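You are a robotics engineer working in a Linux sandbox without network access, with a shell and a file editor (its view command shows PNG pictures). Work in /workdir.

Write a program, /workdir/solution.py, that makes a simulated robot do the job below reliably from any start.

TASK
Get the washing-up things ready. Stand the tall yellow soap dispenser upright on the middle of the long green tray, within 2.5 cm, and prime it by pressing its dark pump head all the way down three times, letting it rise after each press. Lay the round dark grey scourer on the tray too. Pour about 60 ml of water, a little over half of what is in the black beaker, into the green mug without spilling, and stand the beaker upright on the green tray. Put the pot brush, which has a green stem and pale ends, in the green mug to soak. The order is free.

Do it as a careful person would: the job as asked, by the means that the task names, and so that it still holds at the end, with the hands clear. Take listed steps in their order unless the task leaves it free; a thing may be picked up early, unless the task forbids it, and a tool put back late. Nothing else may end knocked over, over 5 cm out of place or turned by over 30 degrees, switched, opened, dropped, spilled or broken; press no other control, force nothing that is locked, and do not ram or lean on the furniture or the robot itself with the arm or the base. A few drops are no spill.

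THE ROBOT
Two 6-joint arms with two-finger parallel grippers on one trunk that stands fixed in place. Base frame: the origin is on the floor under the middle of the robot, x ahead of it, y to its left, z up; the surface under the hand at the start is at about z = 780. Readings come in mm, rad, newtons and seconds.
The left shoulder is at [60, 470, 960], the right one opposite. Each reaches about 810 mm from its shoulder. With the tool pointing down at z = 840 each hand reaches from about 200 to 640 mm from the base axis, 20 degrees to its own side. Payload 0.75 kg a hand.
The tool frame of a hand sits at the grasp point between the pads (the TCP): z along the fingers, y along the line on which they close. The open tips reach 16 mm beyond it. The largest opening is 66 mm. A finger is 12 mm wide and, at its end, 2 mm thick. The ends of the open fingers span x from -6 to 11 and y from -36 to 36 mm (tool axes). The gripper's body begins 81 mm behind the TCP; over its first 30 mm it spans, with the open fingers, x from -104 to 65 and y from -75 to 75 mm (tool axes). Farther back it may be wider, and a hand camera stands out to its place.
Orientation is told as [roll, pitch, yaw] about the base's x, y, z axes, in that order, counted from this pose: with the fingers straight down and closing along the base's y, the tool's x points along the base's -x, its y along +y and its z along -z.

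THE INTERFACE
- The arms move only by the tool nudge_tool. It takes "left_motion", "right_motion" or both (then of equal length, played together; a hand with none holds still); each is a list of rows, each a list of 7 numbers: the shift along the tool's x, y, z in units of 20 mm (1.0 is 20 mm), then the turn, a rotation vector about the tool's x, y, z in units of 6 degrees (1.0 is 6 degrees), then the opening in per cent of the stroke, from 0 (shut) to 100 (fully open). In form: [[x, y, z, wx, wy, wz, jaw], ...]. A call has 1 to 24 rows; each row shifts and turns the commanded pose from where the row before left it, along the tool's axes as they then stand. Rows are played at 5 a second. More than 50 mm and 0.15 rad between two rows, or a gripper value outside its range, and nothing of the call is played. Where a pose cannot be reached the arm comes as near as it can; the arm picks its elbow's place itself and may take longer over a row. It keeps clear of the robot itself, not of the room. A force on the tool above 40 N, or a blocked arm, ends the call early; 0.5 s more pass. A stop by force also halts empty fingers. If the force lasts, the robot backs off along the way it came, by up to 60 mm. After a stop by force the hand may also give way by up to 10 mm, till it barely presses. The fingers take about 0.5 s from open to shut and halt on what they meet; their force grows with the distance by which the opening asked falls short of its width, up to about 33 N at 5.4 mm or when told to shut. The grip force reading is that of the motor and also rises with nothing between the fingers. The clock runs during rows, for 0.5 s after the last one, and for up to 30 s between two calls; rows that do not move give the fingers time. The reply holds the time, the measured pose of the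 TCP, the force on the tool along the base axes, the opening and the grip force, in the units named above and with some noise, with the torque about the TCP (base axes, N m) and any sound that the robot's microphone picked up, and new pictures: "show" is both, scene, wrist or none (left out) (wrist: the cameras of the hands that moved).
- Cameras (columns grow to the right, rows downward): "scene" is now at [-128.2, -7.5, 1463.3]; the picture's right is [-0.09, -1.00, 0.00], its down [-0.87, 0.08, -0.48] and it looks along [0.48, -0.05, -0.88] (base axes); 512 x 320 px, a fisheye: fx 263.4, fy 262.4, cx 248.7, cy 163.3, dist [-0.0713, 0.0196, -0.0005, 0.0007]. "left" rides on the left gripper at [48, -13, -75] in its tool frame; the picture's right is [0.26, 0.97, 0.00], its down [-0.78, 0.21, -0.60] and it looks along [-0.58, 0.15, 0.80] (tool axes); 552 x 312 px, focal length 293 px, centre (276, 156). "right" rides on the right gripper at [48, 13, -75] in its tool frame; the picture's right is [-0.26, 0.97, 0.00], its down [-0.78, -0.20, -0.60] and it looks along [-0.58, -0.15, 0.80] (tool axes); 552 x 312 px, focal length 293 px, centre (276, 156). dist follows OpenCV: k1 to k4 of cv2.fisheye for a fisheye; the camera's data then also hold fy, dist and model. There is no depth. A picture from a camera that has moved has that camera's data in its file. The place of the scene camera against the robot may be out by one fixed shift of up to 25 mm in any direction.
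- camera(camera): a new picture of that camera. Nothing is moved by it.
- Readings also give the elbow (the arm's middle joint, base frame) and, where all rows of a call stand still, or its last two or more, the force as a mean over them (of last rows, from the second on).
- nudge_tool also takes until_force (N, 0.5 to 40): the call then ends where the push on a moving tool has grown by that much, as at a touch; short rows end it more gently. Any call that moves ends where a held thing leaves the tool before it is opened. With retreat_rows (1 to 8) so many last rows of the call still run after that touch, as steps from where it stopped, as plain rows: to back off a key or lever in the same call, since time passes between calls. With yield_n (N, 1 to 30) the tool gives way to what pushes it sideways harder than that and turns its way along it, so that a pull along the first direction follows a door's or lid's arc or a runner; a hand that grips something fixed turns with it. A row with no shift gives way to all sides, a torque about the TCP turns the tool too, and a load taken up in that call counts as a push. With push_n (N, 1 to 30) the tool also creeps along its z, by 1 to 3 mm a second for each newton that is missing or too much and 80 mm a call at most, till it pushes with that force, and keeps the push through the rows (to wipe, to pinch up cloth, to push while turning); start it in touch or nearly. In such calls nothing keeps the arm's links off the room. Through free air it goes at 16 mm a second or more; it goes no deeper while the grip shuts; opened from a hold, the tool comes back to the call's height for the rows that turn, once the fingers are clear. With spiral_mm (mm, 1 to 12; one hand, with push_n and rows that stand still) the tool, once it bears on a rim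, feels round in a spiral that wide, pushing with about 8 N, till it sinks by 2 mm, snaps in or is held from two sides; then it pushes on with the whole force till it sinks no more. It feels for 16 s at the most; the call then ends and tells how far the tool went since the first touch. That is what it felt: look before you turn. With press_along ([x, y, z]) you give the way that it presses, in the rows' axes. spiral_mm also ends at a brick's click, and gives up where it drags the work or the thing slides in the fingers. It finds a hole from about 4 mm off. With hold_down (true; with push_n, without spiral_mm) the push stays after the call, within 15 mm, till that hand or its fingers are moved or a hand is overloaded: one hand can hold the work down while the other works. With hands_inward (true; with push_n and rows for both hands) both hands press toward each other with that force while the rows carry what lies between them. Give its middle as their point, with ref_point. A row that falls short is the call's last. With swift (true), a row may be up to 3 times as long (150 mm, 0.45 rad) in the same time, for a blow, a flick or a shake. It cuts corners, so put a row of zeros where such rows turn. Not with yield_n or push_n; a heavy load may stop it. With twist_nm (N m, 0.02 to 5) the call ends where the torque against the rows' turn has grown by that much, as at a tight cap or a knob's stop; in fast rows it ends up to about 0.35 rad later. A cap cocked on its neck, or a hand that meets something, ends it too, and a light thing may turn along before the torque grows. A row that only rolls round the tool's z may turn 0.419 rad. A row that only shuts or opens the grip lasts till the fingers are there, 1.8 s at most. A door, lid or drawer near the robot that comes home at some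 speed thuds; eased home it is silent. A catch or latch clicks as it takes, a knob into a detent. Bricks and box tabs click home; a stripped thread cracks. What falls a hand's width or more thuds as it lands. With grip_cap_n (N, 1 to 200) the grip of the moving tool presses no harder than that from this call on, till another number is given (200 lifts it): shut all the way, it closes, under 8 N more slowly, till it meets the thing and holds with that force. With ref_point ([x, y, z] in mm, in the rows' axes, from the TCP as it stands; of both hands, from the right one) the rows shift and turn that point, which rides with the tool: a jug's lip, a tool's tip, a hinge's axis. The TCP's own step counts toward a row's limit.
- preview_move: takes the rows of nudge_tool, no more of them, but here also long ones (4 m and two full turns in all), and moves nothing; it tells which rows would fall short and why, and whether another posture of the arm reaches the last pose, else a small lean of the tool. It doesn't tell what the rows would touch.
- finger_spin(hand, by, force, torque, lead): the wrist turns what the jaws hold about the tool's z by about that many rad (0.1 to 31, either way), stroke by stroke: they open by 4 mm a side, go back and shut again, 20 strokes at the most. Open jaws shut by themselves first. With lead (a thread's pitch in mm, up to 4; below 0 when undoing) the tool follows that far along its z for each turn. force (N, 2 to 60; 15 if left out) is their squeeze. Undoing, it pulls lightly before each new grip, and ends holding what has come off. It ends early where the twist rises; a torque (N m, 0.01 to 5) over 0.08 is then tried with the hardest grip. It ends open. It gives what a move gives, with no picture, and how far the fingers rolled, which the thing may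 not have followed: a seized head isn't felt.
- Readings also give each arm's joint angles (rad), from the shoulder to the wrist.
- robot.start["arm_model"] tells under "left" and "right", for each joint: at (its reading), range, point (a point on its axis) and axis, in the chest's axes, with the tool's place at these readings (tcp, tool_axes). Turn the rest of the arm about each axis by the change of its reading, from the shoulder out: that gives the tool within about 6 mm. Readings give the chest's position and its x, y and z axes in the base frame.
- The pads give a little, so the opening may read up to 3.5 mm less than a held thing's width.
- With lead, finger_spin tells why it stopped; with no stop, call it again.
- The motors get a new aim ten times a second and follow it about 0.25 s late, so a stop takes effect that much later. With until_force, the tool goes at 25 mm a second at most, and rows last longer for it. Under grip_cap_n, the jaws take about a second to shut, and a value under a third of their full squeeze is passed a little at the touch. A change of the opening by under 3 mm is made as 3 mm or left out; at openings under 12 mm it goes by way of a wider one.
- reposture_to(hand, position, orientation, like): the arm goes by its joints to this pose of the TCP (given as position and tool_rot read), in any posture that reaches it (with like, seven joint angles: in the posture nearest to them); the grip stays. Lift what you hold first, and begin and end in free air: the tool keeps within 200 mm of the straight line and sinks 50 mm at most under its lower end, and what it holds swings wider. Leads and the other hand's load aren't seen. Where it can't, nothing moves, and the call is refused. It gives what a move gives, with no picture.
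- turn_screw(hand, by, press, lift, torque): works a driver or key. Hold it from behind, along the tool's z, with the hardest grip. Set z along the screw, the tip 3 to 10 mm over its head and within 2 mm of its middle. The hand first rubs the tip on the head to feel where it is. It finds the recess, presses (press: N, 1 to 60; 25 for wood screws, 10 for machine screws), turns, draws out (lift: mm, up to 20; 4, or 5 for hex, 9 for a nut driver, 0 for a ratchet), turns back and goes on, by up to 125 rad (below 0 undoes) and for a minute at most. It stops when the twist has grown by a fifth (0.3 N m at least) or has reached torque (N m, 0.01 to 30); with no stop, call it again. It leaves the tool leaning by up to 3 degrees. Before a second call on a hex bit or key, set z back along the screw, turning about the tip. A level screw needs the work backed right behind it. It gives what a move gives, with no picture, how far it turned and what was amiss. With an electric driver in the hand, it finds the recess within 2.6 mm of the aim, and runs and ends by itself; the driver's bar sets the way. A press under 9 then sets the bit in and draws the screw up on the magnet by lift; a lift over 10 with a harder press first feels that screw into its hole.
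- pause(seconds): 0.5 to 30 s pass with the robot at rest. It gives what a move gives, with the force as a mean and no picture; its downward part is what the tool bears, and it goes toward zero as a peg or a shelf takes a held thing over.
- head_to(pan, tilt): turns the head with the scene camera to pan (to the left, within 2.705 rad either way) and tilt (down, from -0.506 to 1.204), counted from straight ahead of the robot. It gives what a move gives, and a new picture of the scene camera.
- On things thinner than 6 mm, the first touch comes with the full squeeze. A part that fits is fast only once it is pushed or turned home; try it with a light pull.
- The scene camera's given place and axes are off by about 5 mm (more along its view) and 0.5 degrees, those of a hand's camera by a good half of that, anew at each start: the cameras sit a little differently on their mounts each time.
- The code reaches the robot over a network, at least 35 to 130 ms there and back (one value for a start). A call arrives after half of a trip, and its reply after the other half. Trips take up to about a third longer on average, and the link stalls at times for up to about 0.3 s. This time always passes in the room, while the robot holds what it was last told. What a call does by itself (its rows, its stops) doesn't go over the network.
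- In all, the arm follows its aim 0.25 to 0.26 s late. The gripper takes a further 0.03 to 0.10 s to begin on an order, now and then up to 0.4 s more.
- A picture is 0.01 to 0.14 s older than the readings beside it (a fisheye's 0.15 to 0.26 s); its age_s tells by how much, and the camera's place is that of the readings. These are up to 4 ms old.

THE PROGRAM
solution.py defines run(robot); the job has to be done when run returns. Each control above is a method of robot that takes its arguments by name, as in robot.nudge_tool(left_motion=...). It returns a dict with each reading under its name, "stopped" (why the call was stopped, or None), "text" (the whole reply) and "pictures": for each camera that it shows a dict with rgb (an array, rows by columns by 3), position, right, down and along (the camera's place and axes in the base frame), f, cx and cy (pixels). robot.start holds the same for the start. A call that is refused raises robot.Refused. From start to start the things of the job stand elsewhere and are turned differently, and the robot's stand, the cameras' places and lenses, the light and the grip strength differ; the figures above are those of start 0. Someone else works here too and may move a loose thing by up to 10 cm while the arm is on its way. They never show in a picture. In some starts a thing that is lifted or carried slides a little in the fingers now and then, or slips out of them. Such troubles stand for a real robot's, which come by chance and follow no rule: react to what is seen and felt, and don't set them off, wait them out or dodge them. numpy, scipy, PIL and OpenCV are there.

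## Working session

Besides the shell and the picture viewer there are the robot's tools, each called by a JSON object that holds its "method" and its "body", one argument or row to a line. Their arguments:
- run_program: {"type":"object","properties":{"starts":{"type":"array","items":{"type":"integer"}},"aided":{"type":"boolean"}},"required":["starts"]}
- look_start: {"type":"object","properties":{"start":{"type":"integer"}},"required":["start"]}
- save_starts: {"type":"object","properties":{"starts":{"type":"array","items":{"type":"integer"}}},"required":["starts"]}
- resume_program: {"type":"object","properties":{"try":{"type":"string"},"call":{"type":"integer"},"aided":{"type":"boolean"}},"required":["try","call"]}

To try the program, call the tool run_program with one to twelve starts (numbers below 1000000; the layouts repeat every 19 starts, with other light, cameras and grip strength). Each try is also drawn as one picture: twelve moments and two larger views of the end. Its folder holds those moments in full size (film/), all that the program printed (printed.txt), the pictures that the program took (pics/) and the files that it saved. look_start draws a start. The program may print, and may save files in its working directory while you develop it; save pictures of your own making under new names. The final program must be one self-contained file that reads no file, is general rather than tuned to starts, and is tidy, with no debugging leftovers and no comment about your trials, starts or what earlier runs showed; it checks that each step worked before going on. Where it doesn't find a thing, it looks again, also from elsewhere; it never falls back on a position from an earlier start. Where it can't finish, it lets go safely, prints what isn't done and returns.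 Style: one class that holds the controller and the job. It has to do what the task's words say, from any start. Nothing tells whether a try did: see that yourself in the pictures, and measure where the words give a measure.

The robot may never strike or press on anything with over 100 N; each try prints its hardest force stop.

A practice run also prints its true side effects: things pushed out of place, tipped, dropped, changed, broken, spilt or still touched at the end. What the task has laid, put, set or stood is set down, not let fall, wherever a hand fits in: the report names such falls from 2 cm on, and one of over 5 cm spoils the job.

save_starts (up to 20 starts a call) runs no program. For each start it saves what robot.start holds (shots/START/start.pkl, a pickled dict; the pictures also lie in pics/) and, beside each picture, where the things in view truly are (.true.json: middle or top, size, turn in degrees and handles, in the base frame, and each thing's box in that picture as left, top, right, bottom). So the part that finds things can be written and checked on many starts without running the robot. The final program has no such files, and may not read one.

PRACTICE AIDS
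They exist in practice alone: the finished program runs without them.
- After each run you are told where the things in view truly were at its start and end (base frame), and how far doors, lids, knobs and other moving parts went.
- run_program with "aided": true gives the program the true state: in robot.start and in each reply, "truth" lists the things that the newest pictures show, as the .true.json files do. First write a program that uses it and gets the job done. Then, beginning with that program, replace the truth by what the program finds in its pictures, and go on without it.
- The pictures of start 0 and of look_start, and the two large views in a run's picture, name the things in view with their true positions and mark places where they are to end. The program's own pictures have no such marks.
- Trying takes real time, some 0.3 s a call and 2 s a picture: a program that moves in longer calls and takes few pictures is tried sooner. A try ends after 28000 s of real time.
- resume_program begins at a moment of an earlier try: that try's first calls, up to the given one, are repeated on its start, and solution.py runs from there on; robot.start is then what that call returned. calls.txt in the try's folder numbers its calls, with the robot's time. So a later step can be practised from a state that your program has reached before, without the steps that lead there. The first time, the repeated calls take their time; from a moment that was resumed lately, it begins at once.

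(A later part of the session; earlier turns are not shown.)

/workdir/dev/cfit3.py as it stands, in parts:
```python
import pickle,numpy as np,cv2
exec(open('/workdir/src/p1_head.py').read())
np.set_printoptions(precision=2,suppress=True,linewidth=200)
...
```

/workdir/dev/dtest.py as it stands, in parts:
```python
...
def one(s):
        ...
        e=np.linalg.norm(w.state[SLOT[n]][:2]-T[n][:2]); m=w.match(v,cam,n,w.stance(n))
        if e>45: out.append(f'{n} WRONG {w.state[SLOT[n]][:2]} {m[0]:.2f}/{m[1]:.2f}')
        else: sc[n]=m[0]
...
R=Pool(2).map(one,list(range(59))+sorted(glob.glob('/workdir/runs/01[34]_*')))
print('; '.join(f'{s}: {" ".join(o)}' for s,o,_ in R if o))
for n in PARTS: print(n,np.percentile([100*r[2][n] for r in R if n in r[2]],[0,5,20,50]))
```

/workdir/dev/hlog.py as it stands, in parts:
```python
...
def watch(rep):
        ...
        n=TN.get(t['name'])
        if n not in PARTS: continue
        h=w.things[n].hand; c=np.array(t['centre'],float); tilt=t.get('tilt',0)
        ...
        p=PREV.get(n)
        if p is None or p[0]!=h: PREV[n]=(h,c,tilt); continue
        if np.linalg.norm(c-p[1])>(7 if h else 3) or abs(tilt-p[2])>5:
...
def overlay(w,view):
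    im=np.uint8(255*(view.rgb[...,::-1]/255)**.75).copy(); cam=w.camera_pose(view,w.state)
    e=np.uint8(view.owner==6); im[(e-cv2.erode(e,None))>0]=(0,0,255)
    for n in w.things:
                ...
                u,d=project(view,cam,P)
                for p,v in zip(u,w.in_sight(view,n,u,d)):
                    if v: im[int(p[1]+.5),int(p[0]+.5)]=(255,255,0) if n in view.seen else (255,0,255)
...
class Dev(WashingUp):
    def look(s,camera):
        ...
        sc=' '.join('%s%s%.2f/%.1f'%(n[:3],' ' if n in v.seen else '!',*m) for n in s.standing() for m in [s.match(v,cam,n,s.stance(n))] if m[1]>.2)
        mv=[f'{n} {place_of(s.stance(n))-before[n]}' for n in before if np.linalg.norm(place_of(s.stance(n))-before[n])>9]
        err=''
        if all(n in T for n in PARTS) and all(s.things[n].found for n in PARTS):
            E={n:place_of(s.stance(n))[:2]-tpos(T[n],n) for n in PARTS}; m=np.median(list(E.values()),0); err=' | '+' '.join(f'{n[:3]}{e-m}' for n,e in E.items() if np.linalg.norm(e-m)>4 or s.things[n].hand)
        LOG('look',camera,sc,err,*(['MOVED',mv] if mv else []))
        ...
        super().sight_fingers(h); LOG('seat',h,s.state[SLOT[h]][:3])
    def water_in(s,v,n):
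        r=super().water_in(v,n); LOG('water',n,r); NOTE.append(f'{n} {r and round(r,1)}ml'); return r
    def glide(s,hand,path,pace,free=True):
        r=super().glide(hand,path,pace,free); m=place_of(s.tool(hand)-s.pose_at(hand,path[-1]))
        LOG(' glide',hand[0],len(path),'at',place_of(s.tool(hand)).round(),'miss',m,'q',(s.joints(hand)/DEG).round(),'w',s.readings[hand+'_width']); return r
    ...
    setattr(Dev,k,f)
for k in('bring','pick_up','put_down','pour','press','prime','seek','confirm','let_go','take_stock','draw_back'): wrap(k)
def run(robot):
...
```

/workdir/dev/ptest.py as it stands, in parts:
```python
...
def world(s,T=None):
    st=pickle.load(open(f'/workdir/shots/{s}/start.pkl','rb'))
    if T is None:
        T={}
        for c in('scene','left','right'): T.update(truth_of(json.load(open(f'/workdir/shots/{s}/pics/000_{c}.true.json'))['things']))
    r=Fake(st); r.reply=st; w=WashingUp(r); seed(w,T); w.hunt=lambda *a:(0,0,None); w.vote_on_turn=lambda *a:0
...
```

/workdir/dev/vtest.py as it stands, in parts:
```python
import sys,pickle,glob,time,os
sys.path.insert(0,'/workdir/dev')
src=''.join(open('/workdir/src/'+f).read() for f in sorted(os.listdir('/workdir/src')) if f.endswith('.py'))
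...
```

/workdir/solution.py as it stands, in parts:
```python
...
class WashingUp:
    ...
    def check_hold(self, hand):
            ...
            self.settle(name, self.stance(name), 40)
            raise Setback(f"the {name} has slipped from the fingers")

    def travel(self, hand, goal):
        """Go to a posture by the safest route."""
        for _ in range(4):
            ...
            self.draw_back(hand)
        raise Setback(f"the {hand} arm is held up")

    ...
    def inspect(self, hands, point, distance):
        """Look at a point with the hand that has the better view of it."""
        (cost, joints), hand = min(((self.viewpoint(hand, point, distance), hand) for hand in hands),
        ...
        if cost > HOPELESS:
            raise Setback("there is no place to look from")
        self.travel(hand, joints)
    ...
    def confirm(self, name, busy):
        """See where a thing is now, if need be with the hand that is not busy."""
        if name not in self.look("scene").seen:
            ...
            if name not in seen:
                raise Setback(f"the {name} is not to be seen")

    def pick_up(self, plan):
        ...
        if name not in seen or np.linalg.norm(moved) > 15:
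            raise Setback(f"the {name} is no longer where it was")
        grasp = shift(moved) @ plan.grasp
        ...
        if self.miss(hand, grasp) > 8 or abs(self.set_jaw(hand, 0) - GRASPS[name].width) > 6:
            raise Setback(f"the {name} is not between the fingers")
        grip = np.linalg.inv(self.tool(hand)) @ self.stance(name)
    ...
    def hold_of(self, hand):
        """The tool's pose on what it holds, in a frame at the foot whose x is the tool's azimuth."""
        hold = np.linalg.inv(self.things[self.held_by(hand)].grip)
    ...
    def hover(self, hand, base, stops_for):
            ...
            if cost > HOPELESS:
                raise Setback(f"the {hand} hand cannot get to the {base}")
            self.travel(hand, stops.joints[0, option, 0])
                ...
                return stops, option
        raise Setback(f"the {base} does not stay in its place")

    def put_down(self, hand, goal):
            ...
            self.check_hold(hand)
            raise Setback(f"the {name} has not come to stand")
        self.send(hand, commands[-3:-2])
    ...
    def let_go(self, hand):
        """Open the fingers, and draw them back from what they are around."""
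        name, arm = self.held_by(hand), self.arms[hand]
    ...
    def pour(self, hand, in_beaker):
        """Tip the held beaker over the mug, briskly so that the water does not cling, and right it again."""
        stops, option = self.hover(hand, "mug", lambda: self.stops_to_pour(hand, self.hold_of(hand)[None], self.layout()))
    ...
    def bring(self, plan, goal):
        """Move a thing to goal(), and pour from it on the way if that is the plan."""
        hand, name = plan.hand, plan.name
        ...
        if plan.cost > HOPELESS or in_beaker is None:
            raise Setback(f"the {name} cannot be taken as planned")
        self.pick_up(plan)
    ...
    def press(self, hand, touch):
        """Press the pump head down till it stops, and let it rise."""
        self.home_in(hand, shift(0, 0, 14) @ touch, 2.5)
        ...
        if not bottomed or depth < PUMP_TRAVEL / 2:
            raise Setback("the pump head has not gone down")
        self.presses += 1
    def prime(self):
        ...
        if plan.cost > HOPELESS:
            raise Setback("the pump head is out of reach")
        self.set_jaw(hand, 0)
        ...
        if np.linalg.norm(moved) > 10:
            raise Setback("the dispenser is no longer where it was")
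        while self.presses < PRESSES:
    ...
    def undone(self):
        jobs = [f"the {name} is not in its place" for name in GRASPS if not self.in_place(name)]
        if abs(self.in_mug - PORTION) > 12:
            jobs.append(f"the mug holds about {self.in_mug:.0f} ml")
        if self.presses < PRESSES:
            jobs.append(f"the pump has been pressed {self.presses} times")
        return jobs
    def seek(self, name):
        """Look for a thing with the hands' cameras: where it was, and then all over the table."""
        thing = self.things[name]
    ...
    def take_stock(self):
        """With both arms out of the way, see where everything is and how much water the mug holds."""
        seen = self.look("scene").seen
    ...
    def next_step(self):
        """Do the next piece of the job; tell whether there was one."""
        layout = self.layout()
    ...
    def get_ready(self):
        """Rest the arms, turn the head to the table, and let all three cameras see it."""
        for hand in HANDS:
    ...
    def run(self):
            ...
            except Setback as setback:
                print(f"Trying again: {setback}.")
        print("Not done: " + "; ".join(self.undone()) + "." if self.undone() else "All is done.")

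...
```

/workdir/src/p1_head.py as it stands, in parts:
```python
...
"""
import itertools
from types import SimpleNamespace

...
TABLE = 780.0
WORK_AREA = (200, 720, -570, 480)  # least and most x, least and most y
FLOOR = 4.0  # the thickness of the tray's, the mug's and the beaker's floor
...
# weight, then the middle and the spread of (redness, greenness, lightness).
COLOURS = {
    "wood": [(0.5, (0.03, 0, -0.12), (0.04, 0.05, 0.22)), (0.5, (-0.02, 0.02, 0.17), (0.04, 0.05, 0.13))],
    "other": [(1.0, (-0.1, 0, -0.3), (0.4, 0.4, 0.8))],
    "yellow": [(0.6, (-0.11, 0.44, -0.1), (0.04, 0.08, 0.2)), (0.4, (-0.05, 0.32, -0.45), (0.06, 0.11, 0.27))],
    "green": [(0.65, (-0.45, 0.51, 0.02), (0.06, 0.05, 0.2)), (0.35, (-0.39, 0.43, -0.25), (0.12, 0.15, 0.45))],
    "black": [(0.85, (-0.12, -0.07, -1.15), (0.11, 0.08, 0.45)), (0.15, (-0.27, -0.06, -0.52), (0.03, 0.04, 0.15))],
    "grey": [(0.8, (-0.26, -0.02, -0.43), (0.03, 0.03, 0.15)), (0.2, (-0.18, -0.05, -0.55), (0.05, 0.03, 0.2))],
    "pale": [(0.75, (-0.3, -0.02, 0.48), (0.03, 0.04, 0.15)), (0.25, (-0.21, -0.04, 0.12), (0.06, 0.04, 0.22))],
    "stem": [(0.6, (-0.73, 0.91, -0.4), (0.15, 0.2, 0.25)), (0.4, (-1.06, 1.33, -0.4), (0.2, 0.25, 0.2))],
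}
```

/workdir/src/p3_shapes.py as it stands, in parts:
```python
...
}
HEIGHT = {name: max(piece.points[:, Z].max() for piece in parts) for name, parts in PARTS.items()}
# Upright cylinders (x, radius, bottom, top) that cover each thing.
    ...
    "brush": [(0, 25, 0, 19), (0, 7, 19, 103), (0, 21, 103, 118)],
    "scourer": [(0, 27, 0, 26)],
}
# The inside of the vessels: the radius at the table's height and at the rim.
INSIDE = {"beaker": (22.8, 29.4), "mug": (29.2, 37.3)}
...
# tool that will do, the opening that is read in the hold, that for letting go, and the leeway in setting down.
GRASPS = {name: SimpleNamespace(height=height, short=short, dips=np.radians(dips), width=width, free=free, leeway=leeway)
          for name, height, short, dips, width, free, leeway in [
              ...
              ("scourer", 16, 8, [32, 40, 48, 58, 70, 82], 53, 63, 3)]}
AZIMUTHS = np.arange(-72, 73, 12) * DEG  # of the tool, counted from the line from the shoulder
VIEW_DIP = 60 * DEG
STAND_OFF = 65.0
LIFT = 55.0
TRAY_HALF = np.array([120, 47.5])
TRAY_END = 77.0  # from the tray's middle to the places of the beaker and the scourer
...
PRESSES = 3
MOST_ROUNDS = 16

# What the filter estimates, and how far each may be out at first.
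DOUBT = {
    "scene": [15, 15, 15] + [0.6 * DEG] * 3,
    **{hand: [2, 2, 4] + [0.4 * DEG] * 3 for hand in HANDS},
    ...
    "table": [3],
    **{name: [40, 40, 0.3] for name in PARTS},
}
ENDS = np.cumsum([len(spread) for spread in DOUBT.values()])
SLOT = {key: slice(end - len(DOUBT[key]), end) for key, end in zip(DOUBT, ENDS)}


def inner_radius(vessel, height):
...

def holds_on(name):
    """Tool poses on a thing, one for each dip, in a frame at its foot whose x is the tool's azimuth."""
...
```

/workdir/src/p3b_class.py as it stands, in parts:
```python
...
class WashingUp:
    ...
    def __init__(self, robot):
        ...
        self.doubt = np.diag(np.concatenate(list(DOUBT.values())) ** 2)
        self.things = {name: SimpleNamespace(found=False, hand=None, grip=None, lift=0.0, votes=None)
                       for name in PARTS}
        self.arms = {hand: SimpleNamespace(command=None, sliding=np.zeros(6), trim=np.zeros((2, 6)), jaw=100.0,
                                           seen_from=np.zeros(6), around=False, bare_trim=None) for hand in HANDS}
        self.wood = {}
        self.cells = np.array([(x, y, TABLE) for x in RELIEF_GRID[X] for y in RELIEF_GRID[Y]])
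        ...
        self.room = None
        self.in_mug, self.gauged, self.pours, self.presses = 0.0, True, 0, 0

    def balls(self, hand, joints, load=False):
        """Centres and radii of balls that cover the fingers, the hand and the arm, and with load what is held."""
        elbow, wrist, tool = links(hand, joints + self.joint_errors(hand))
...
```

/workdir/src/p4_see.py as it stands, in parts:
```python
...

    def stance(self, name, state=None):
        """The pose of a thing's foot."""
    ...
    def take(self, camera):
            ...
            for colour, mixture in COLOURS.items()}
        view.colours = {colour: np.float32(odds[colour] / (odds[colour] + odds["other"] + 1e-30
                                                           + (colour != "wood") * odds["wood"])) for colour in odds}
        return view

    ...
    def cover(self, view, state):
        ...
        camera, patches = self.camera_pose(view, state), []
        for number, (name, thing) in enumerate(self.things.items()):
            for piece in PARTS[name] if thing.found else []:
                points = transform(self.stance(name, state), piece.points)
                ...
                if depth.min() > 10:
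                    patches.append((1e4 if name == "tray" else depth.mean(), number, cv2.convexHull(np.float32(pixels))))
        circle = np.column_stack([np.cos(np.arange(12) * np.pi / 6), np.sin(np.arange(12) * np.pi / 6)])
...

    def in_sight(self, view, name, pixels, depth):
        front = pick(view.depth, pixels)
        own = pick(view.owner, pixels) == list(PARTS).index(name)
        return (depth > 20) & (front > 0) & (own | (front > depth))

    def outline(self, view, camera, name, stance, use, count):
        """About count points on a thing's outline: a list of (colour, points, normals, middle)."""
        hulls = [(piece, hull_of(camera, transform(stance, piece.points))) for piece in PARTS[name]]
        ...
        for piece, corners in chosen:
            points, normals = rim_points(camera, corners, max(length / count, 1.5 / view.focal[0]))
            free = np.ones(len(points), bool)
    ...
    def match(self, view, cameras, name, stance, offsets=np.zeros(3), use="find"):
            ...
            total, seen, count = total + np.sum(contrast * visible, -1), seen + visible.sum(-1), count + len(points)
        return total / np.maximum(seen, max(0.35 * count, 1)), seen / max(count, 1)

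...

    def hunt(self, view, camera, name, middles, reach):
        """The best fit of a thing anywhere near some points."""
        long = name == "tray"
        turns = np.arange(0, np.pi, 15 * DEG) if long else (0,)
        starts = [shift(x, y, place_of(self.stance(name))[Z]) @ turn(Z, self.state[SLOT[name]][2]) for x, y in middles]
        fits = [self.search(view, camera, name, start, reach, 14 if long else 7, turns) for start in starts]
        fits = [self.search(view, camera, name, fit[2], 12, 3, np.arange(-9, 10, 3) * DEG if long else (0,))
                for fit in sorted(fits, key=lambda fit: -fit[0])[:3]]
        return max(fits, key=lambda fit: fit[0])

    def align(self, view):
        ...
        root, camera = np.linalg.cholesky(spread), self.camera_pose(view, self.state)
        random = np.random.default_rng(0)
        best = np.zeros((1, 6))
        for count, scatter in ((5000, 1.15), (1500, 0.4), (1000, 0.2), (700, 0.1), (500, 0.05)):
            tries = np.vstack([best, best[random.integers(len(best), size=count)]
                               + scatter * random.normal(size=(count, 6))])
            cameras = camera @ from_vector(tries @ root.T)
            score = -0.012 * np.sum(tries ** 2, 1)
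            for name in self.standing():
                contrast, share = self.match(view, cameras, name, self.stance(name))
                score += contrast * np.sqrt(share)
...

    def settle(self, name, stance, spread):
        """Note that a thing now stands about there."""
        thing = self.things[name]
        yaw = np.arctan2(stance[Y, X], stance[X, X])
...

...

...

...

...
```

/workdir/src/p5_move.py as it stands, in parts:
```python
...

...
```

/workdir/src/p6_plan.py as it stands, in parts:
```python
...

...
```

```bash
cd /workdir && cat > dev/hhold.py <<'EOF'
# extra: a picture of the own camera after each grasp, lift and hover
_set=Dev.set_jaw; _chk=Dev.check_hold
def _snap(s,h):
    v=s.take(h); s.held.append((s.robot.n,h,s.robot.last,s.readings,s.state.copy(),{n:dict(vars(t)) for n,t in s.things.items()}))
    cv2.imwrite(f'ov/{s.robot.n:03d}_held.jpg',np.uint8(255*(v.rgb[...,::-1]/255)**.75)); pickle.dump(s.held,open('held.pkl','wb'))
def chk(s,h):
    if s.held_by(h):
        if not hasattr(s,'held'): s.held=[]
        _snap(s,h)
    return _chk(s,h)
Dev.check_hold=chk
EOF
cat > /tmp/e2.py <<'EOF'
import sys,re; sys.path.insert(0,'/workdir/dev')
from ed import *
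s=open('/workdir/src/p1_head.py').read()
a=s.index('COLOURS = {'); b=s.index('}\n',a)+2
s=s[:a]+'''COLOURS = {
    "wood": [(0.45, (-0.02, 0.02, 0.11), (0.035, 0.045, 0.1)), (0.36, (0.02, 0, -0.1), (0.035, 0.045, 0.12)),
             (0.13, (0.04, 0, -0.59), (0.06, 0.06, 0.25)), (0.06, (-0.08, 0, 0.28), (0.04, 0.05, 0.14))],
    "other": [(1.0, (-0.1, 0, -0.3), (0.4, 0.4, 0.8))],
    "yellow": [(0.6, (-0.13, 0.43, -0.12), (0.05, 0.08, 0.23)), (0.32, (-0.01, 0.31, -0.61), (0.06, 0.11, 0.22)),
               (0.08, (-0.26, 0.56, -0.66), (0.07, 0.1, 0.34))],
    "green": [(0.48, (-0.44, 0.49, -0.1), (0.055, 0.06, 0.24)), (0.32, (-0.33, 0.35, -0.07), (0.06, 0.07, 0.25)),
              (0.11, (-0.34, 0.54, -0.9), (0.17, 0.16, 0.35)), (0.09, (-0.13, 0.2, -0.4), (0.07, 0.08, 0.21))],
    "black": [(0.44, (-0.23, 0.04, -1.42), (0.07, 0.14, 0.45)), (0.38, (-0.06, -0.03, -1.07), (0.09, 0.08, 0.31)),
              (0.18, (-0.34, 0.42, -1.32), (0.06, 0.14, 0.31))],
    "grey": [(0.72, (-0.26, -0.02, -0.45), (0.04, 0.04, 0.2)), (0.17, (-0.14, -0.05, -0.74), (0.07, 0.05, 0.4)),
             (0.11, (-0.32, 0.18, -0.74), (0.04, 0.1, 0.32))],
    "pale": [(0.77, (-0.3, -0.01, 0.45), (0.04, 0.04, 0.13)), (0.23, (-0.23, 0, 0.05), (0.08, 0.07, 0.25))],
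    "stem": [(0.6, (-0.77, 0.97, -0.38), (0.14, 0.19, 0.2)), (0.4, (-1.06, 1.32, -0.6), (0.21, 0.24, 0.29))],
}
'''+s[b:]
open('/workdir/src/p1_head.py','w').write(s)
sub('''        view.colours = {colour: np.float32(odds[colour] / (odds[colour] + odds["other"] + 1e-30
                                                           + (colour != "wood") * odds["wood"])) for colour in odds}
''','''        view.colours = {colour: np.float32(odds[colour] / sum(
            (odds[rival] for rival in {colour, "wood", "green", "other"}), 1e-30)) for colour in odds}
''')
sub("max(length / count, 1.5 / view.focal[0])","max(min(length, 1.8) / count, 1.5 / view.focal[0])")
sub('''        return total / np.maximum(seen, max(0.35 * count, 1)), seen / max(count, 1)''','''        count = np.clip(count, 1, 50)
        return total / np.maximum(seen, 0.35 * count), np.minimum(seen / count, 1)''')
EOF
python /tmp/e2.py; dev/build.sh; cat > dev/dtest2.py <<'EOF'
from vtest import *
import json
from multiprocessing import Pool
def one(s):
    st=pickle.load(open(f'/workdir/shots/{s}/start.pkl','rb')); T={}
    for c in('scene','left','right'): T.update(truth_of(json.load(open(f'/workdir/shots/{s}/pics/000_{c}.true.json'))['things']))
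    r=Fake(st); r.reply=st; w=WashingUp(r); v=w.look('scene'); cam=w.camera_pose(v,w.state); out=[]; sc={}; fl={}
    for n in PARTS:
        if n not in T: continue
        if not w.things[n].found: out.append(n+' none'); continue
        e=np.linalg.norm(w.state[SLOT[n]][:2]-T[n][:2]); m=w.match(v,cam,n,w.stance(n))
        if e>45: out.append(f'{n} WRONG {w.state[SLOT[n]][:2]} {m[0]:.2f}/{m[1]:.2f}')
        else: sc[n]=m[0]
    for n in sc:   # best false fit, with the true one hidden
        own=v.owner==list(PARTS).index(n); keep=v.depth.copy(); v.depth[cv2.dilate(np.uint8(own),None,iterations=2)>0]=0
        mids=list(itertools.product(*[np.arange(low+85,high,175) for low,high in np.reshape(WORK_AREA,(2,2))]))
        c,sh,stn=w.hunt(v,cam,n,mids,91); v.depth=keep; fl[n]=(c*(sh>.5),place_of(stn)[:2].round())
    return s,out,sc,fl
R=Pool(2).map(one,list(range(59)))
print('; '.join(f'{s}: {" ".join(o)}' for s,o,_,_ in R if o))
for n in PARTS:
    F=sorted([(round(float(r[3][n][0]),2),r[0],r[3][n][1].tolist()) for r in R if n in r[3]])[::-1]
    print(n,np.percentile([100*r[2][n] for r in R if n in r[2]],[0,5,20,50]),'false',F[:3],F[10][0])
EOF
cd dev; export OMP_NUM_THREADS=1 OPENBLAS_NUM_THREADS=1; time python dtest2.py
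```

```text
1411 solution.py
1: dispenser none; 22: dispenser none; 56: mug none
tray [78.1 84.8 89.7 94.3] false [(0.39, 29, [598.0, -575.0]), (0.39, 24, [677.0, -521.0]), (0.37, 43, [638.0, -555.0])] 0.26
dispenser [79.8 83.3 88.1 89.7] false [(0.21, 16, [706.0, -347.0]), (0.21, 2, [722.0, -537.0]), (0.2, 42, [708.0, -516.0])] 0.19
mug [64.3 68.3 78.3 86.6] false [(0.7, 24, [481.0, 58.0]), (0.68, 43, [492.0, 75.0]), (0.65, 18, [558.0, -48.0])] 0.56
beaker [58.4 64.2 66.1 69.5] false [(0.38, 26, [726.0, -258.0]), (0.37, 37, [568.0, 376.0]), (0.33, 24, [558.0, 358.0])] 0.32
brush [62.6 64.4 71.7 80.2] false [(0.59, 30, [597.0, -440.0]), (0.51, 33, [560.0, -443.0]), (0.48, 24, [530.0, -450.0])] 0.41
scourer [87.4 88.3 90.1 91.9] false [(0.78, 27, [661.0, 477.0]), (0.74, 17, [638.0, 431.0]), (0.71, 49, [590.0, -429.0])] 0.64
real	1m8.116s
user	2m1.667s
sys	0m3.159s
```

```bash
cd /workdir && cp -r src dev/src_v2 && cat > src/p7_job.py <<'EOF'

    # Handling

    def has_shifted(self, hand):
        """Whether the opening tells that what is held has moved in the fingers."""
        return not -4 < self.readings[hand + "_width"] - self.arms[hand].width < 0.9

    def check_hold(self, hand):
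        """Make sure that the fingers still hold what they held, and as they held it."""
        name = self.held_by(hand)
        if not name or not self.has_shifted(hand):
            return
        thing, self.arms[hand].width = self.things[name], self.readings[hand + "_width"]
        if self.arms[hand].width < 4:
            self.settle(name, self.stance(name), 40)
            thing.dropped = thing.doubtful = True
            raise Setback(f"the {name} has slipped from the fingers")
        thing.grip = thing.grip @ shift(0, 0, -SLIDE)
        raise Setback(f"the {name} has slid in the fingers")

    def travel(self, hand, goal):
        """Go to a posture by the safest route."""
        if not any(self.glide(hand, self.route(hand, goal), 18 if self.held_by(hand) else 32) for _ in range(3)):
            raise Setback(f"the {hand} arm is held up")

    def park(self, hand):
        if np.abs(self.joints(hand) - self.rest_joints(hand)).max() > 0.15:
            self.travel(hand, self.rest_joints(hand))
        if self.arms[hand].jaw < 100:
            self.set_jaw(hand, OPENING)

    def inspect(self, hands, point, distance):
        """Look at a point with the hand that has the better view of it."""
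        (cost, joints), hand = min(((self.viewpoint(hand, point, distance), hand) for hand in hands),
                                   key=lambda choice: choice[0][0])
        if cost > HOPELESS:
            raise Setback("there is no place to look from")
        self.travel(hand, joints)
        return self.look(hand)

    def middle_of(self, name):
        return place_of(self.stance(name)) + [0, 0, HEIGHT[name] / 2]

    def examine(self, hand, name, distance):
        """Take a close look at a thing, which has to be there."""
        view = self.inspect([hand], self.middle_of(name), distance)
        if name not in view.seen:
            self.things[name].doubtful = True
            raise Setback(f"the {name} is not where it seemed to be")
        return view

    def confirm(self, name, busy):
        """See where a thing is now, if need be with the hand that is not busy."""
        if name not in self.look("scene").seen:
            seen = self.inspect([OTHER[busy]], self.middle_of(name), 380).seen
            self.park(OTHER[busy])
            if name not in seen:
                raise Setback(f"the {name} is not to be seen")

    def pick_up(self, plan):
        """Take hold of a thing and lift it; tell the name under which it is held."""
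        hand, name, arm, manner = plan.hand, plan.name, self.arms[plan.hand], GRASPS[plan.name]
        self.travel(hand, plan.ready)
        seen = self.look("scene").seen + self.look(hand).seen
        moved = place_of(self.stance(name)) - plan.origin
        if name not in seen or np.linalg.norm(moved) > 15:
            raise Setback(f"the {name} is no longer where it was")
        grasp = shift(moved) @ plan.grasp
        self.home_in(hand, grasp @ shift(0, 0, min(manner.short, 0) - 34), 1.5)
        arm.release, arm.bare_trim = OPENING, arm.trim
        self.move_to(hand, grasp, 7)
        if self.miss(hand, grasp) > 8 or abs(self.set_jaw(hand, 0) - manner.width) > 6:
            raise Setback(f"the {name} is not between the fingers")
        arm.width, arm.release = self.readings[hand + "_width"], manner.release
        grip = np.linalg.inv(self.tool(hand)) @ self.stance(name)
        if name == "fallen brush":
            name, grip = self.rename(name, "brush"), grip @ LYING @ turn(Z, np.pi / 2)
        off_centre = transform(grip, np.array([[0, 0, manner.height]]))[0, Y]
        self.things[name].hand, self.things[name].grip = hand, shift(0, -off_centre, 0) @ grip
        self.move_to(hand, shift(0, 0, CARRY_HEIGHT) @ self.tool(hand), 9, free=True)
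        self.look("scene")

    def hold_of(self, hand):
        """The tool's pose on what it holds, in a frame at the foot whose x is the tool's azimuth."""
        hold = np.linalg.inv(self.things[self.held_by(hand)].grip)
        return turn(Z, np.arctan2(hold[X, Y], hold[Y, Y])) @ hold

    def hover(self, hand, base, stops_for):
        """Carry what is held to the best of some stops, again if it or the base has moved: (stops, option)."""
        thing = self.things[self.held_by(hand)]
        for _ in range(4):
            stops, before, grip = stops_for(), place_of(self.stance(base)), thing.grip
            cost, _, option = self.choose([stops], self.joints(hand))
            if cost > HOPELESS:
                raise Setback(f"the {hand} hand cannot get to the {base}")
            self.travel(hand, stops.joints[0, option, 0])
            self.confirm(base, hand)
            if np.linalg.norm(place_of(self.stance(base)) - before) < 8 and thing.grip is grip:
                return stops, option
        raise Setback(f"the {base} does not stay in its place")

    def put_down(self, hand, goal):
        """Carry what is held to goal() and stand it there."""
        name = self.held_by(hand)
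        stops, option = self.hover(hand, "mug" if name == "brush" else "tray", lambda: self.stops_at(
            hand, name, self.hold_of(hand)[None], goal(), self.layout()))
        above, standing = stops.poses[0, option, :2]
        correction = shift(goal() - place_of(standing @ self.things[name].grip))
        self.home_in(hand, correction @ above, GRASPS[name].leeway)
        self.move_to(hand, shift(0, 0, 28) @ correction @ standing, 8)
        self.lower(hand)

    def lower(self, hand):
        """Lower what is held till it stands, and let go."""
        name = self.held_by(hand)
        commands, stalls = [self.arms[hand].command], 0
        for _, lag, went in self.sink(hand, 4, place_of(self.stance(name))[Z] - TABLE + SLIDE + 28):
            commands.append(self.arms[hand].command)
            stalls = stalls + 1 if went < 1.6 else 0
            if stalls >= 2 and lag > 8:
                break
        else:
            self.check_hold(hand)
            raise Setback(f"the {name} has not come to stand")
        self.send(hand, commands[-3:-2])
        self.settle(name, self.stance(name), 4)
        self.things[name].dropped = False
        self.let_go(hand)

    def let_go(self, hand):
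        """Open the fingers, and draw them back from what they are around."""
        arm = self.arms[hand]
        self.set_jaw(hand, arm.release)
        arm.release, arm.trim = None, arm.bare_trim
        self.move_to(hand, self.tool(hand) @ shift(0, 0, -STAND_OFF), 9)

    def set_aside(self, hand):
        """Stand what is held on the table: right where it is if there is room, else on a free spot."""
        name, layout = self.held_by(hand), self.layout()
        stance = self.stance(name)
        below = np.r_[place_of(stance)[:2], place_of(layout["tray"])[Z]]
        lowered = self.solve(hand, shift(below - place_of(stance)) @ self.tool(hand))
        if (stance[Z, Z] > 0.99 and self.has_room(name, layout, below[None], 40)[0]
                and not np.isnan(lowered).any() and self.risk(hand, lowered, layout) < 6):
            return self.lower(hand)
        spots = self.free_spots(name, layout)
        costs = [self.choose([self.stops_at(hand, name, self.hold_of(hand)[None], spot, layout)], self.joints(hand))[0]
                 + np.linalg.norm(spot - below) / 200 for spot in spots]
        self.put_down(hand, lambda: spots[np.argmin(costs)])

    def pour(self, hand, in_beaker):
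        """Tip the held beaker over the mug, briskly so that the water does not cling, and right it again."""
        stops, option = self.hover(hand, "mug", lambda: self.stops_to_pour(hand, self.hold_of(hand)[None], self.layout()))
        mug, heading = place_of(self.stance("mug")), stops.headings[option]
        hold, grip = turn(Z, -stops.sides[option]) @ self.hold_of(hand), self.things["beaker"].grip
        upright = beside(mug, heading, HEIGHT["mug"]) @ hold
        low = brim_tilt(in_beaker) - 9 * DEG
        high = brim_tilt(in_beaker - PORTION + self.in_mug) + POUR_LEAD
        down = np.r_[np.arange(high, low, -4 * DEG)[::-1], [high] * 3]
        up = np.arange(high - 7 * DEG, low - 7 * DEG, -7 * DEG)
        self.move_to(hand, upright, 12, free=True)
        try:
            self.home_in(hand, pouring(mug, heading, low, POUR_GAP) @ hold, 2.5)
            self.look("scene")
            if np.linalg.norm(place_of(self.stance("mug")) - mug) > 10 or self.things["beaker"].grip is not grip:
                raise Setback("the beaker's lip is not over the mug")
            path = self.follow(hand, pouring(mug, heading, np.r_[down, up], POUR_GAP + np.r_[0 * down, 0 * up + 6]) @ hold)
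            self.pours, self.in_mug, self.gauged = self.pours + 1, PORTION, False
            self.send(hand, self.commands_for(hand, self.joints(hand), path), swift=True)
        finally:
            self.move_to(hand, upright, 12)

    def bring(self, plan, goal):
        """Move a thing to goal(), and pour from it on the way if that is the plan."""
        hand, name = plan.hand, plan.name
        if name not in BRUSHES:
            self.inspect([hand], goal() + [0, 0, 30], 360)
        if name in BRUSHES or plan.pour:
            self.examine(hand, "mug", 320)
        view = self.examine(hand, name, 270)
        in_beaker = self.water_in(view, name) if plan.pour else 0
        plan = self.plan_move(name, goal(), self.layout(), plan.pour, [hand])
        if plan.cost > HOPELESS or in_beaker is None:
            raise Setback(f"the {name} cannot be taken as planned")
        self.pick_up(plan)
        if plan.pour:
            self.pour(hand, in_beaker)
        self.put_down(hand, goal)

    def press(self, hand, touch):
        """Press the pump head down till it stops, and let it rise."""
        self.home_in(hand, shift(0, 0, 14) @ touch, 2.5)
        height, bottomed = place_of(self.tool(hand) - touch)[Z], False
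        for sunk, lag, went in self.sink(hand, 8, 120):
            bottomed = lag > 40 and went < 1.2
            if bottomed or sunk - height > PUMP_TRAVEL + 14:
                break
        depth = place_of(touch - self.tool(hand))[Z]
        self.move_to(hand, shift(0, 0, 28) @ touch, 8)
        if not bottomed or depth < PUMP_TRAVEL / 2:
            raise Setback("the pump head has not gone down")
        self.presses += 1

    def prime(self):
        hand = self.plan_press(self.layout()).hand
        self.examine(hand, "dispenser", 330)
        plan = self.plan_press(self.layout(), [hand])
        if plan.cost > HOPELESS:
            raise Setback("the pump head is out of reach")
        self.set_jaw(hand, 0)
        self.travel(hand, plan.ready)
        self.confirm("dispenser", hand)
        moved = place_of(self.stance("dispenser")) - plan.origin
        if np.linalg.norm(moved) > 10:
            raise Setback("the dispenser is no longer where it was")
        while self.presses < PRESSES:
            self.press(hand, shift(moved) @ plan.touch)

    # The job

    def must_pour(self):
        return self.in_mug < PORTION - 12 and self.pours < 3

    def in_place(self, name):
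        base = "mug" if name == "brush" else "tray"
        if not {name, base} <= set(self.known()) or self.things[name].dropped or name == "fallen brush":
            return False
        point = place_of(self.stance(name))
        if name == "dispenser":
            return np.linalg.norm((point - place_of(self.stance(base)))[:2]) < 18
        return self.rests_on(base, point, 8 if name == "brush" else 24)

    def undone(self):
        jobs = [f"the {name} is not in its place" for name in self.things if name in GRASPS and not self.in_place(name)]
        if abs(self.in_mug - PORTION) > 12:
            jobs.append(f"the mug holds about {self.in_mug:.0f} ml")
        if self.presses < PRESSES:
            jobs.append(f"the pump has been pressed {self.presses} times")
        return jobs

    def seek(self, name):
        """Look for a thing with the hands' cameras: where it was, and then all over the table."""
        thing = self.things[name]
        points = [self.middle_of(name)] * thing.found + [np.array([440, y, TABLE]) for y in (0, 200, -200, 380, -400)]
        for number, point in enumerate(points):
            view = self.inspect(HANDS, point, 450 if number else 330)
            self.park(view.camera)
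            if any(self.things[seen] is thing for seen in view.seen):
                return
            thing.doubtful = thing.found
        self.failures[name] += 2

    def take_stock(self):
        """With both arms out of the way, see where everything is and how much water the mug holds."""
        seen = self.look("scene").seen
        for name in list(self.things):
            if name in self.things and name not in seen and self.failures[name] < MOST_FAILURES:
                self.seek(name)
        if not self.gauged and "mug" in self.known():
            view = self.inspect(HANDS, self.middle_of("mug"), 240)
            self.park(view.camera)
            water = self.water_in(view, "mug")
            self.in_mug, self.gauged = self.in_mug if water is None else water, True

    def next_step(self):
        """Do the next piece of the job; tell whether there was one."""
        layout, known = self.layout(), self.known()
        wanted = [name for name in self.things if name in GRASPS and self.failures[name] < MOST_FAILURES
                  and (not self.in_place(name) or name == "beaker" and self.must_pour())]
        watered = not self.must_pour() or "beaker" in known or "beaker" not in wanted
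        todo = frozenset(name for name in wanted if {name, "tray"} <= set(known) and (name not in BRUSHES or watered)
                         and ("mug" in known or name not in BRUSHES and (name != "beaker" or not self.must_pour())))
        if todo:
            taken = [side for side in (1, -1) for name in ("beaker", "scourer") if self.in_place(name)
                     and np.linalg.norm(place_of(layout[name]) - self.goal_of(name, layout, side)) < TRAY_END]
            (_, plan), side = min(((self.plan_order(todo, layout, side, {}), side) for side in taken[:1] or (1, -1)),
                                  key=lambda choice: choice[0][0])
            self.task = plan.name
            if plan.cost < HOPELESS:
                self.bring(plan, lambda: self.goal_of(plan.name, self.layout(), side))
            else:
                first, spot = self.plan_relay(plan.name, self.goal_of(plan.name, layout, side), layout, plan.pour)
                self.bring(first, lambda: spot)
        elif self.presses < PRESSES and self.in_place("dispenser") and self.failures["pump"] < MOST_FAILURES:
            self.task = "pump"
            self.prime()
        else:
            return bool(wanted) and max(self.failures["tray"], self.failures["mug"]) < MOST_FAILURES
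        return True

    def clear_hands(self):
        """Stand down whatever is held, and bring both arms to rest."""
        for hand in HANDS:
            if self.held_by(hand):
                self.set_aside(hand)
            elif self.arms[hand].release:
                self.let_go(hand)
        for hand in HANDS:
            self.park(hand)

    def get_ready(self):
        """Rest the arms, turn the head to the table, and let all three cameras see it."""
        for hand in HANDS:
            self.wake(hand)
        self.readings = self.robot.head_to(pan=0.0, tilt=HEAD_TILT)
        self.look("scene")
        self.ready = True
        for hand in HANDS:
            self.sight_fingers(hand)
        for hand in HANDS:
            self.inspect([hand], np.array([460, 70 * SIDE[hand], TABLE + 20]), 470)
            self.park(hand)

    def give_up(self):
        """Leave off safely: lower what is still held where it is, and draw the arms back."""
        for hand in HANDS if self.ready else ():
            with contextlib.suppress(Setback, self.robot.Refused):
                if self.held_by(hand):
                    self.lower(hand)
                elif self.arms[hand].release:
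                    self.let_go(hand)
                self.park(hand)

    def run(self):
        for _ in range(MOST_ROUNDS):
            try:
                if not self.ready:
                    self.get_ready()
                self.clear_hands()
                self.take_stock()
                if not self.next_step():
                    break
            except (Setback, self.robot.Refused) as setback:
                self.failures[self.task] += 1
                print(f"Trying again: {setback}.")
        else:
            self.give_up()
        print("Not done: " + "; ".join(self.undone()) + "." if self.undone() else "All is done.")


def run(robot):
    WashingUp(robot).run()
EOF
cat > /tmp/e3.py <<'EOF'
import sys,re; sys.path.insert(0,'/workdir/dev')
from ed import *
sub('import itertools\n','import collections\nimport contextlib\nimport itertools\n')
sub('''HEIGHT = {name: max(''','''# A brush that has fallen over is a shape of its own; LYING is its foot in a frame under its middle.
BRUSHES = ("brush", "fallen brush")
LYING = shift(-59, 0, 15.5) @ turn(Y, 94 * DEG)
PARTS["fallen brush"] = [part(transform(LYING @ turn(Z, np.pi / 2), piece.points), piece.colour, "find, fit, turn")
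                         for piece in PARTS["brush"]]
# The contrast from which a fit is taken for a thing that is being looked for.
SURE = {"tray": 0.6, "dispenser": 0.5, "mug": 0.55, "beaker": 0.5, "brush": 0.6, "scourer": 0.8, "fallen brush": 0.5}
HEIGHT = {name: max(''')
sub('''    "scourer": [(0, 27, 0, 26)],
''','''    "scourer": [(0, 27, 0, 26)],
    "fallen brush": [(-50, 21, 0, 30), (-17, 16, 0, 19), (17, 16, 0, 17), (51, 20, 0, 15)],
''')
s=open('/workdir/src/p3_shapes.py').read()
a=s.index('GRASPS = {'); b=s.index('AZIMUTHS =')
s=s[:a]+'''GRASPS = {name: SimpleNamespace(height=height, short=short, dips=np.radians(dips), width=width, release=release,
                                leeway=leeway)
          for name, height, short, dips, width, release, leeway in [
              ("dispenser", 199, -2, [3, 9, 15, 21], 22.3, 66, 8),
              ("beaker", 39, 0, [26, 33, 40, 47, 54], 53.5, 66, 4),
              ("brush", 110, -12, [38, 52, 66, 80], 14.9, 36, 3),
              ("scourer", 16, 8, [32, 40, 48, 58, 70, 82], 53, 63, 3),
              ("fallen brush", 110, 11, [4, 14, 24, 34], 35, 54, 3)]}
'''+s[b:]
open('/workdir/src/p3_shapes.py','w').write(s)
sub('LIFT = 55.0\n','''CARRY_HEIGHT = 35.0  # things are carried low where there is room, so that a slip does little harm
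HOVER_HEIGHT = 45.0
SLIDE = 25.0  # how far down a thing is taken to have slid when the opening has changed
''')
sub('MOST_ROUNDS = 16','MOST_FAILURES = 6\nMOST_ROUNDS = 30')
sub('''    **{name: [40, 40, 0.3] for name in PARTS},''','''    **{name: [40, 40, 0.3] for name in PARTS if name != "fallen brush"},''')
sub('''zip(DOUBT, ENDS)}
''','''zip(DOUBT, ENDS)}
SLOT["fallen brush"] = SLOT["brush"]
''')
sub('''def holds_on(name):''','''def beside(mug, heading, height):
    """Poses of the upright beaker next to the mug, from which it tips toward heading."""
    return shift(mug) @ turn(Z, heading) @ shift(-100, 0, height)


def holds_on(name):''')
sub('''        self.things = {name: SimpleNamespace(found=False, hand=None, grip=None, lift=0.0, votes=None)
                       for name in PARTS}
        self.arms = {hand: SimpleNamespace(command=None, sliding=np.zeros(6), trim=np.zeros((2, 6)), jaw=100.0,
                                           seen_from=np.zeros(6), around=False, bare_trim=None) for hand in HANDS}
''','''        self.things = {name: SimpleNamespace(found=False, doubtful=False, dropped=False, hand=None, grip=None,
                                             lift=0.0, votes=None) for name in PARTS if name in DOUBT}
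        self.arms = {hand: SimpleNamespace(command=None, sliding=np.zeros(6), trim=np.zeros((2, 6)), bare_trim=None,
                                           stopped=False, jaw=100.0, width=None, release=None, seen_from=np.zeros(6))
                     for hand in HANDS}
''')
sub('''self.presses = 0.0, True, 0, 0
''','''self.presses = 0.0, True, 0, 0
        self.ready, self.task, self.failures = False, None, collections.Counter()
        self.random = np.random.default_rng(0)
''')
# seeing
sub('''        for number, (name, thing) in enumerate(self.things.items()):
            for piece in PARTS[name] if thing.found else []:''','''        for name, thing in self.things.items():
            for piece in PARTS[name] if thing.found and not thing.doubtful else []:''')
sub('''                    patches.append((1e4 if name == "tray" else depth.mean(), number, cv2.convexHull(np.float32(pixels))))''',
'''                    patches.append((1e4 if name == "tray" else depth.mean(), list(PARTS).index(name),
                                    cv2.convexHull(np.float32(pixels))))''')
method('in_sight','''
    def in_sight(self, view, name, pixels, depth):
        """Whether points of a thing can show; the mug does not show against the tray, which has its colour."""
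        front, owner, names = pick(view.depth, pixels), pick(view.owner, pixels), list(PARTS)
        visible = (depth > 20) & (front > 0) & ((owner == names.index(name)) | (front > depth))
        return visible & (owner != names.index("tray")) if name == "mug" else visible
''')
method('hunt','''
    def hunt(self, view, camera, name, middles, reach):
        """The best fit of a thing anywhere near some points."""
        sweep = {"tray": 180, "fallen brush": 360}.get(name, 0)
        coarse, fine = (np.arange(0, sweep, 15) * DEG, np.arange(-9, 10, 3) * DEG) if sweep else ((0,), (0,))
        starts = [shift(x, y, self.table_top()) @ turn(Z, self.state[SLOT[name]][2]) for x, y in middles]
        fits = [self.search(view, camera, name, start, reach, 14 if name == "tray" else 7, coarse) for start in starts]
        fits = [self.search(view, camera, name, fit[2], 12, 3, fine) for fit in sorted(fits, key=lambda fit: -fit[0])[:3]]
        return max(fits, key=lambda fit: fit[0])
''')
sub('''    def stance(self, name, state=None):''','''    def table_top(self):
        return TABLE + self.state[SLOT["table"]][0]

    def stance(self, name, state=None):''')
sub('''        random = np.random.default_rng(0)
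        best = np.zeros((1, 6))''','''        best = np.zeros((1, 6))''')
sub('''            tries = np.vstack([best, best[random.integers(len(best), size=count)]
                               + scatter * random.normal(size=(count, 6))])''','''            tries = np.vstack([best, self.random.choice(best, count) + scatter * self.random.normal(size=(count, 6))])''')
sub('''            for name in self.standing():
                contrast, share''','''            for name in self.known():
                contrast, share''')
sub('''    def settle(self, name, stance, spread):''','''    def known(self):
        return [name for name in self.standing() if not self.things[name].doubtful]

    def rename(self, name, shape):
        """Note that a thing now has another shape."""
        self.things[shape] = self.things.pop(name)
        return shape

    def settle(self, name, stance, spread):''')
sub("thing.found, thing.hand, thing.lift = True, None, 0.0","thing.found, thing.doubtful, thing.hand, thing.lift = True, False, None, 0.0")
sub("self.forget(name, [spread, spread, DOUBT[name][2]])","self.forget(name, [spread, spread, TURN_DOUBT])")
sub("self.doubt[slot, slot] = DOUBT[name][2] ** 2","self.doubt[slot, slot] = TURN_DOUBT ** 2")
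sub("[40, 40, 0.3] for name","[40, 40, TURN_DOUBT] for name")
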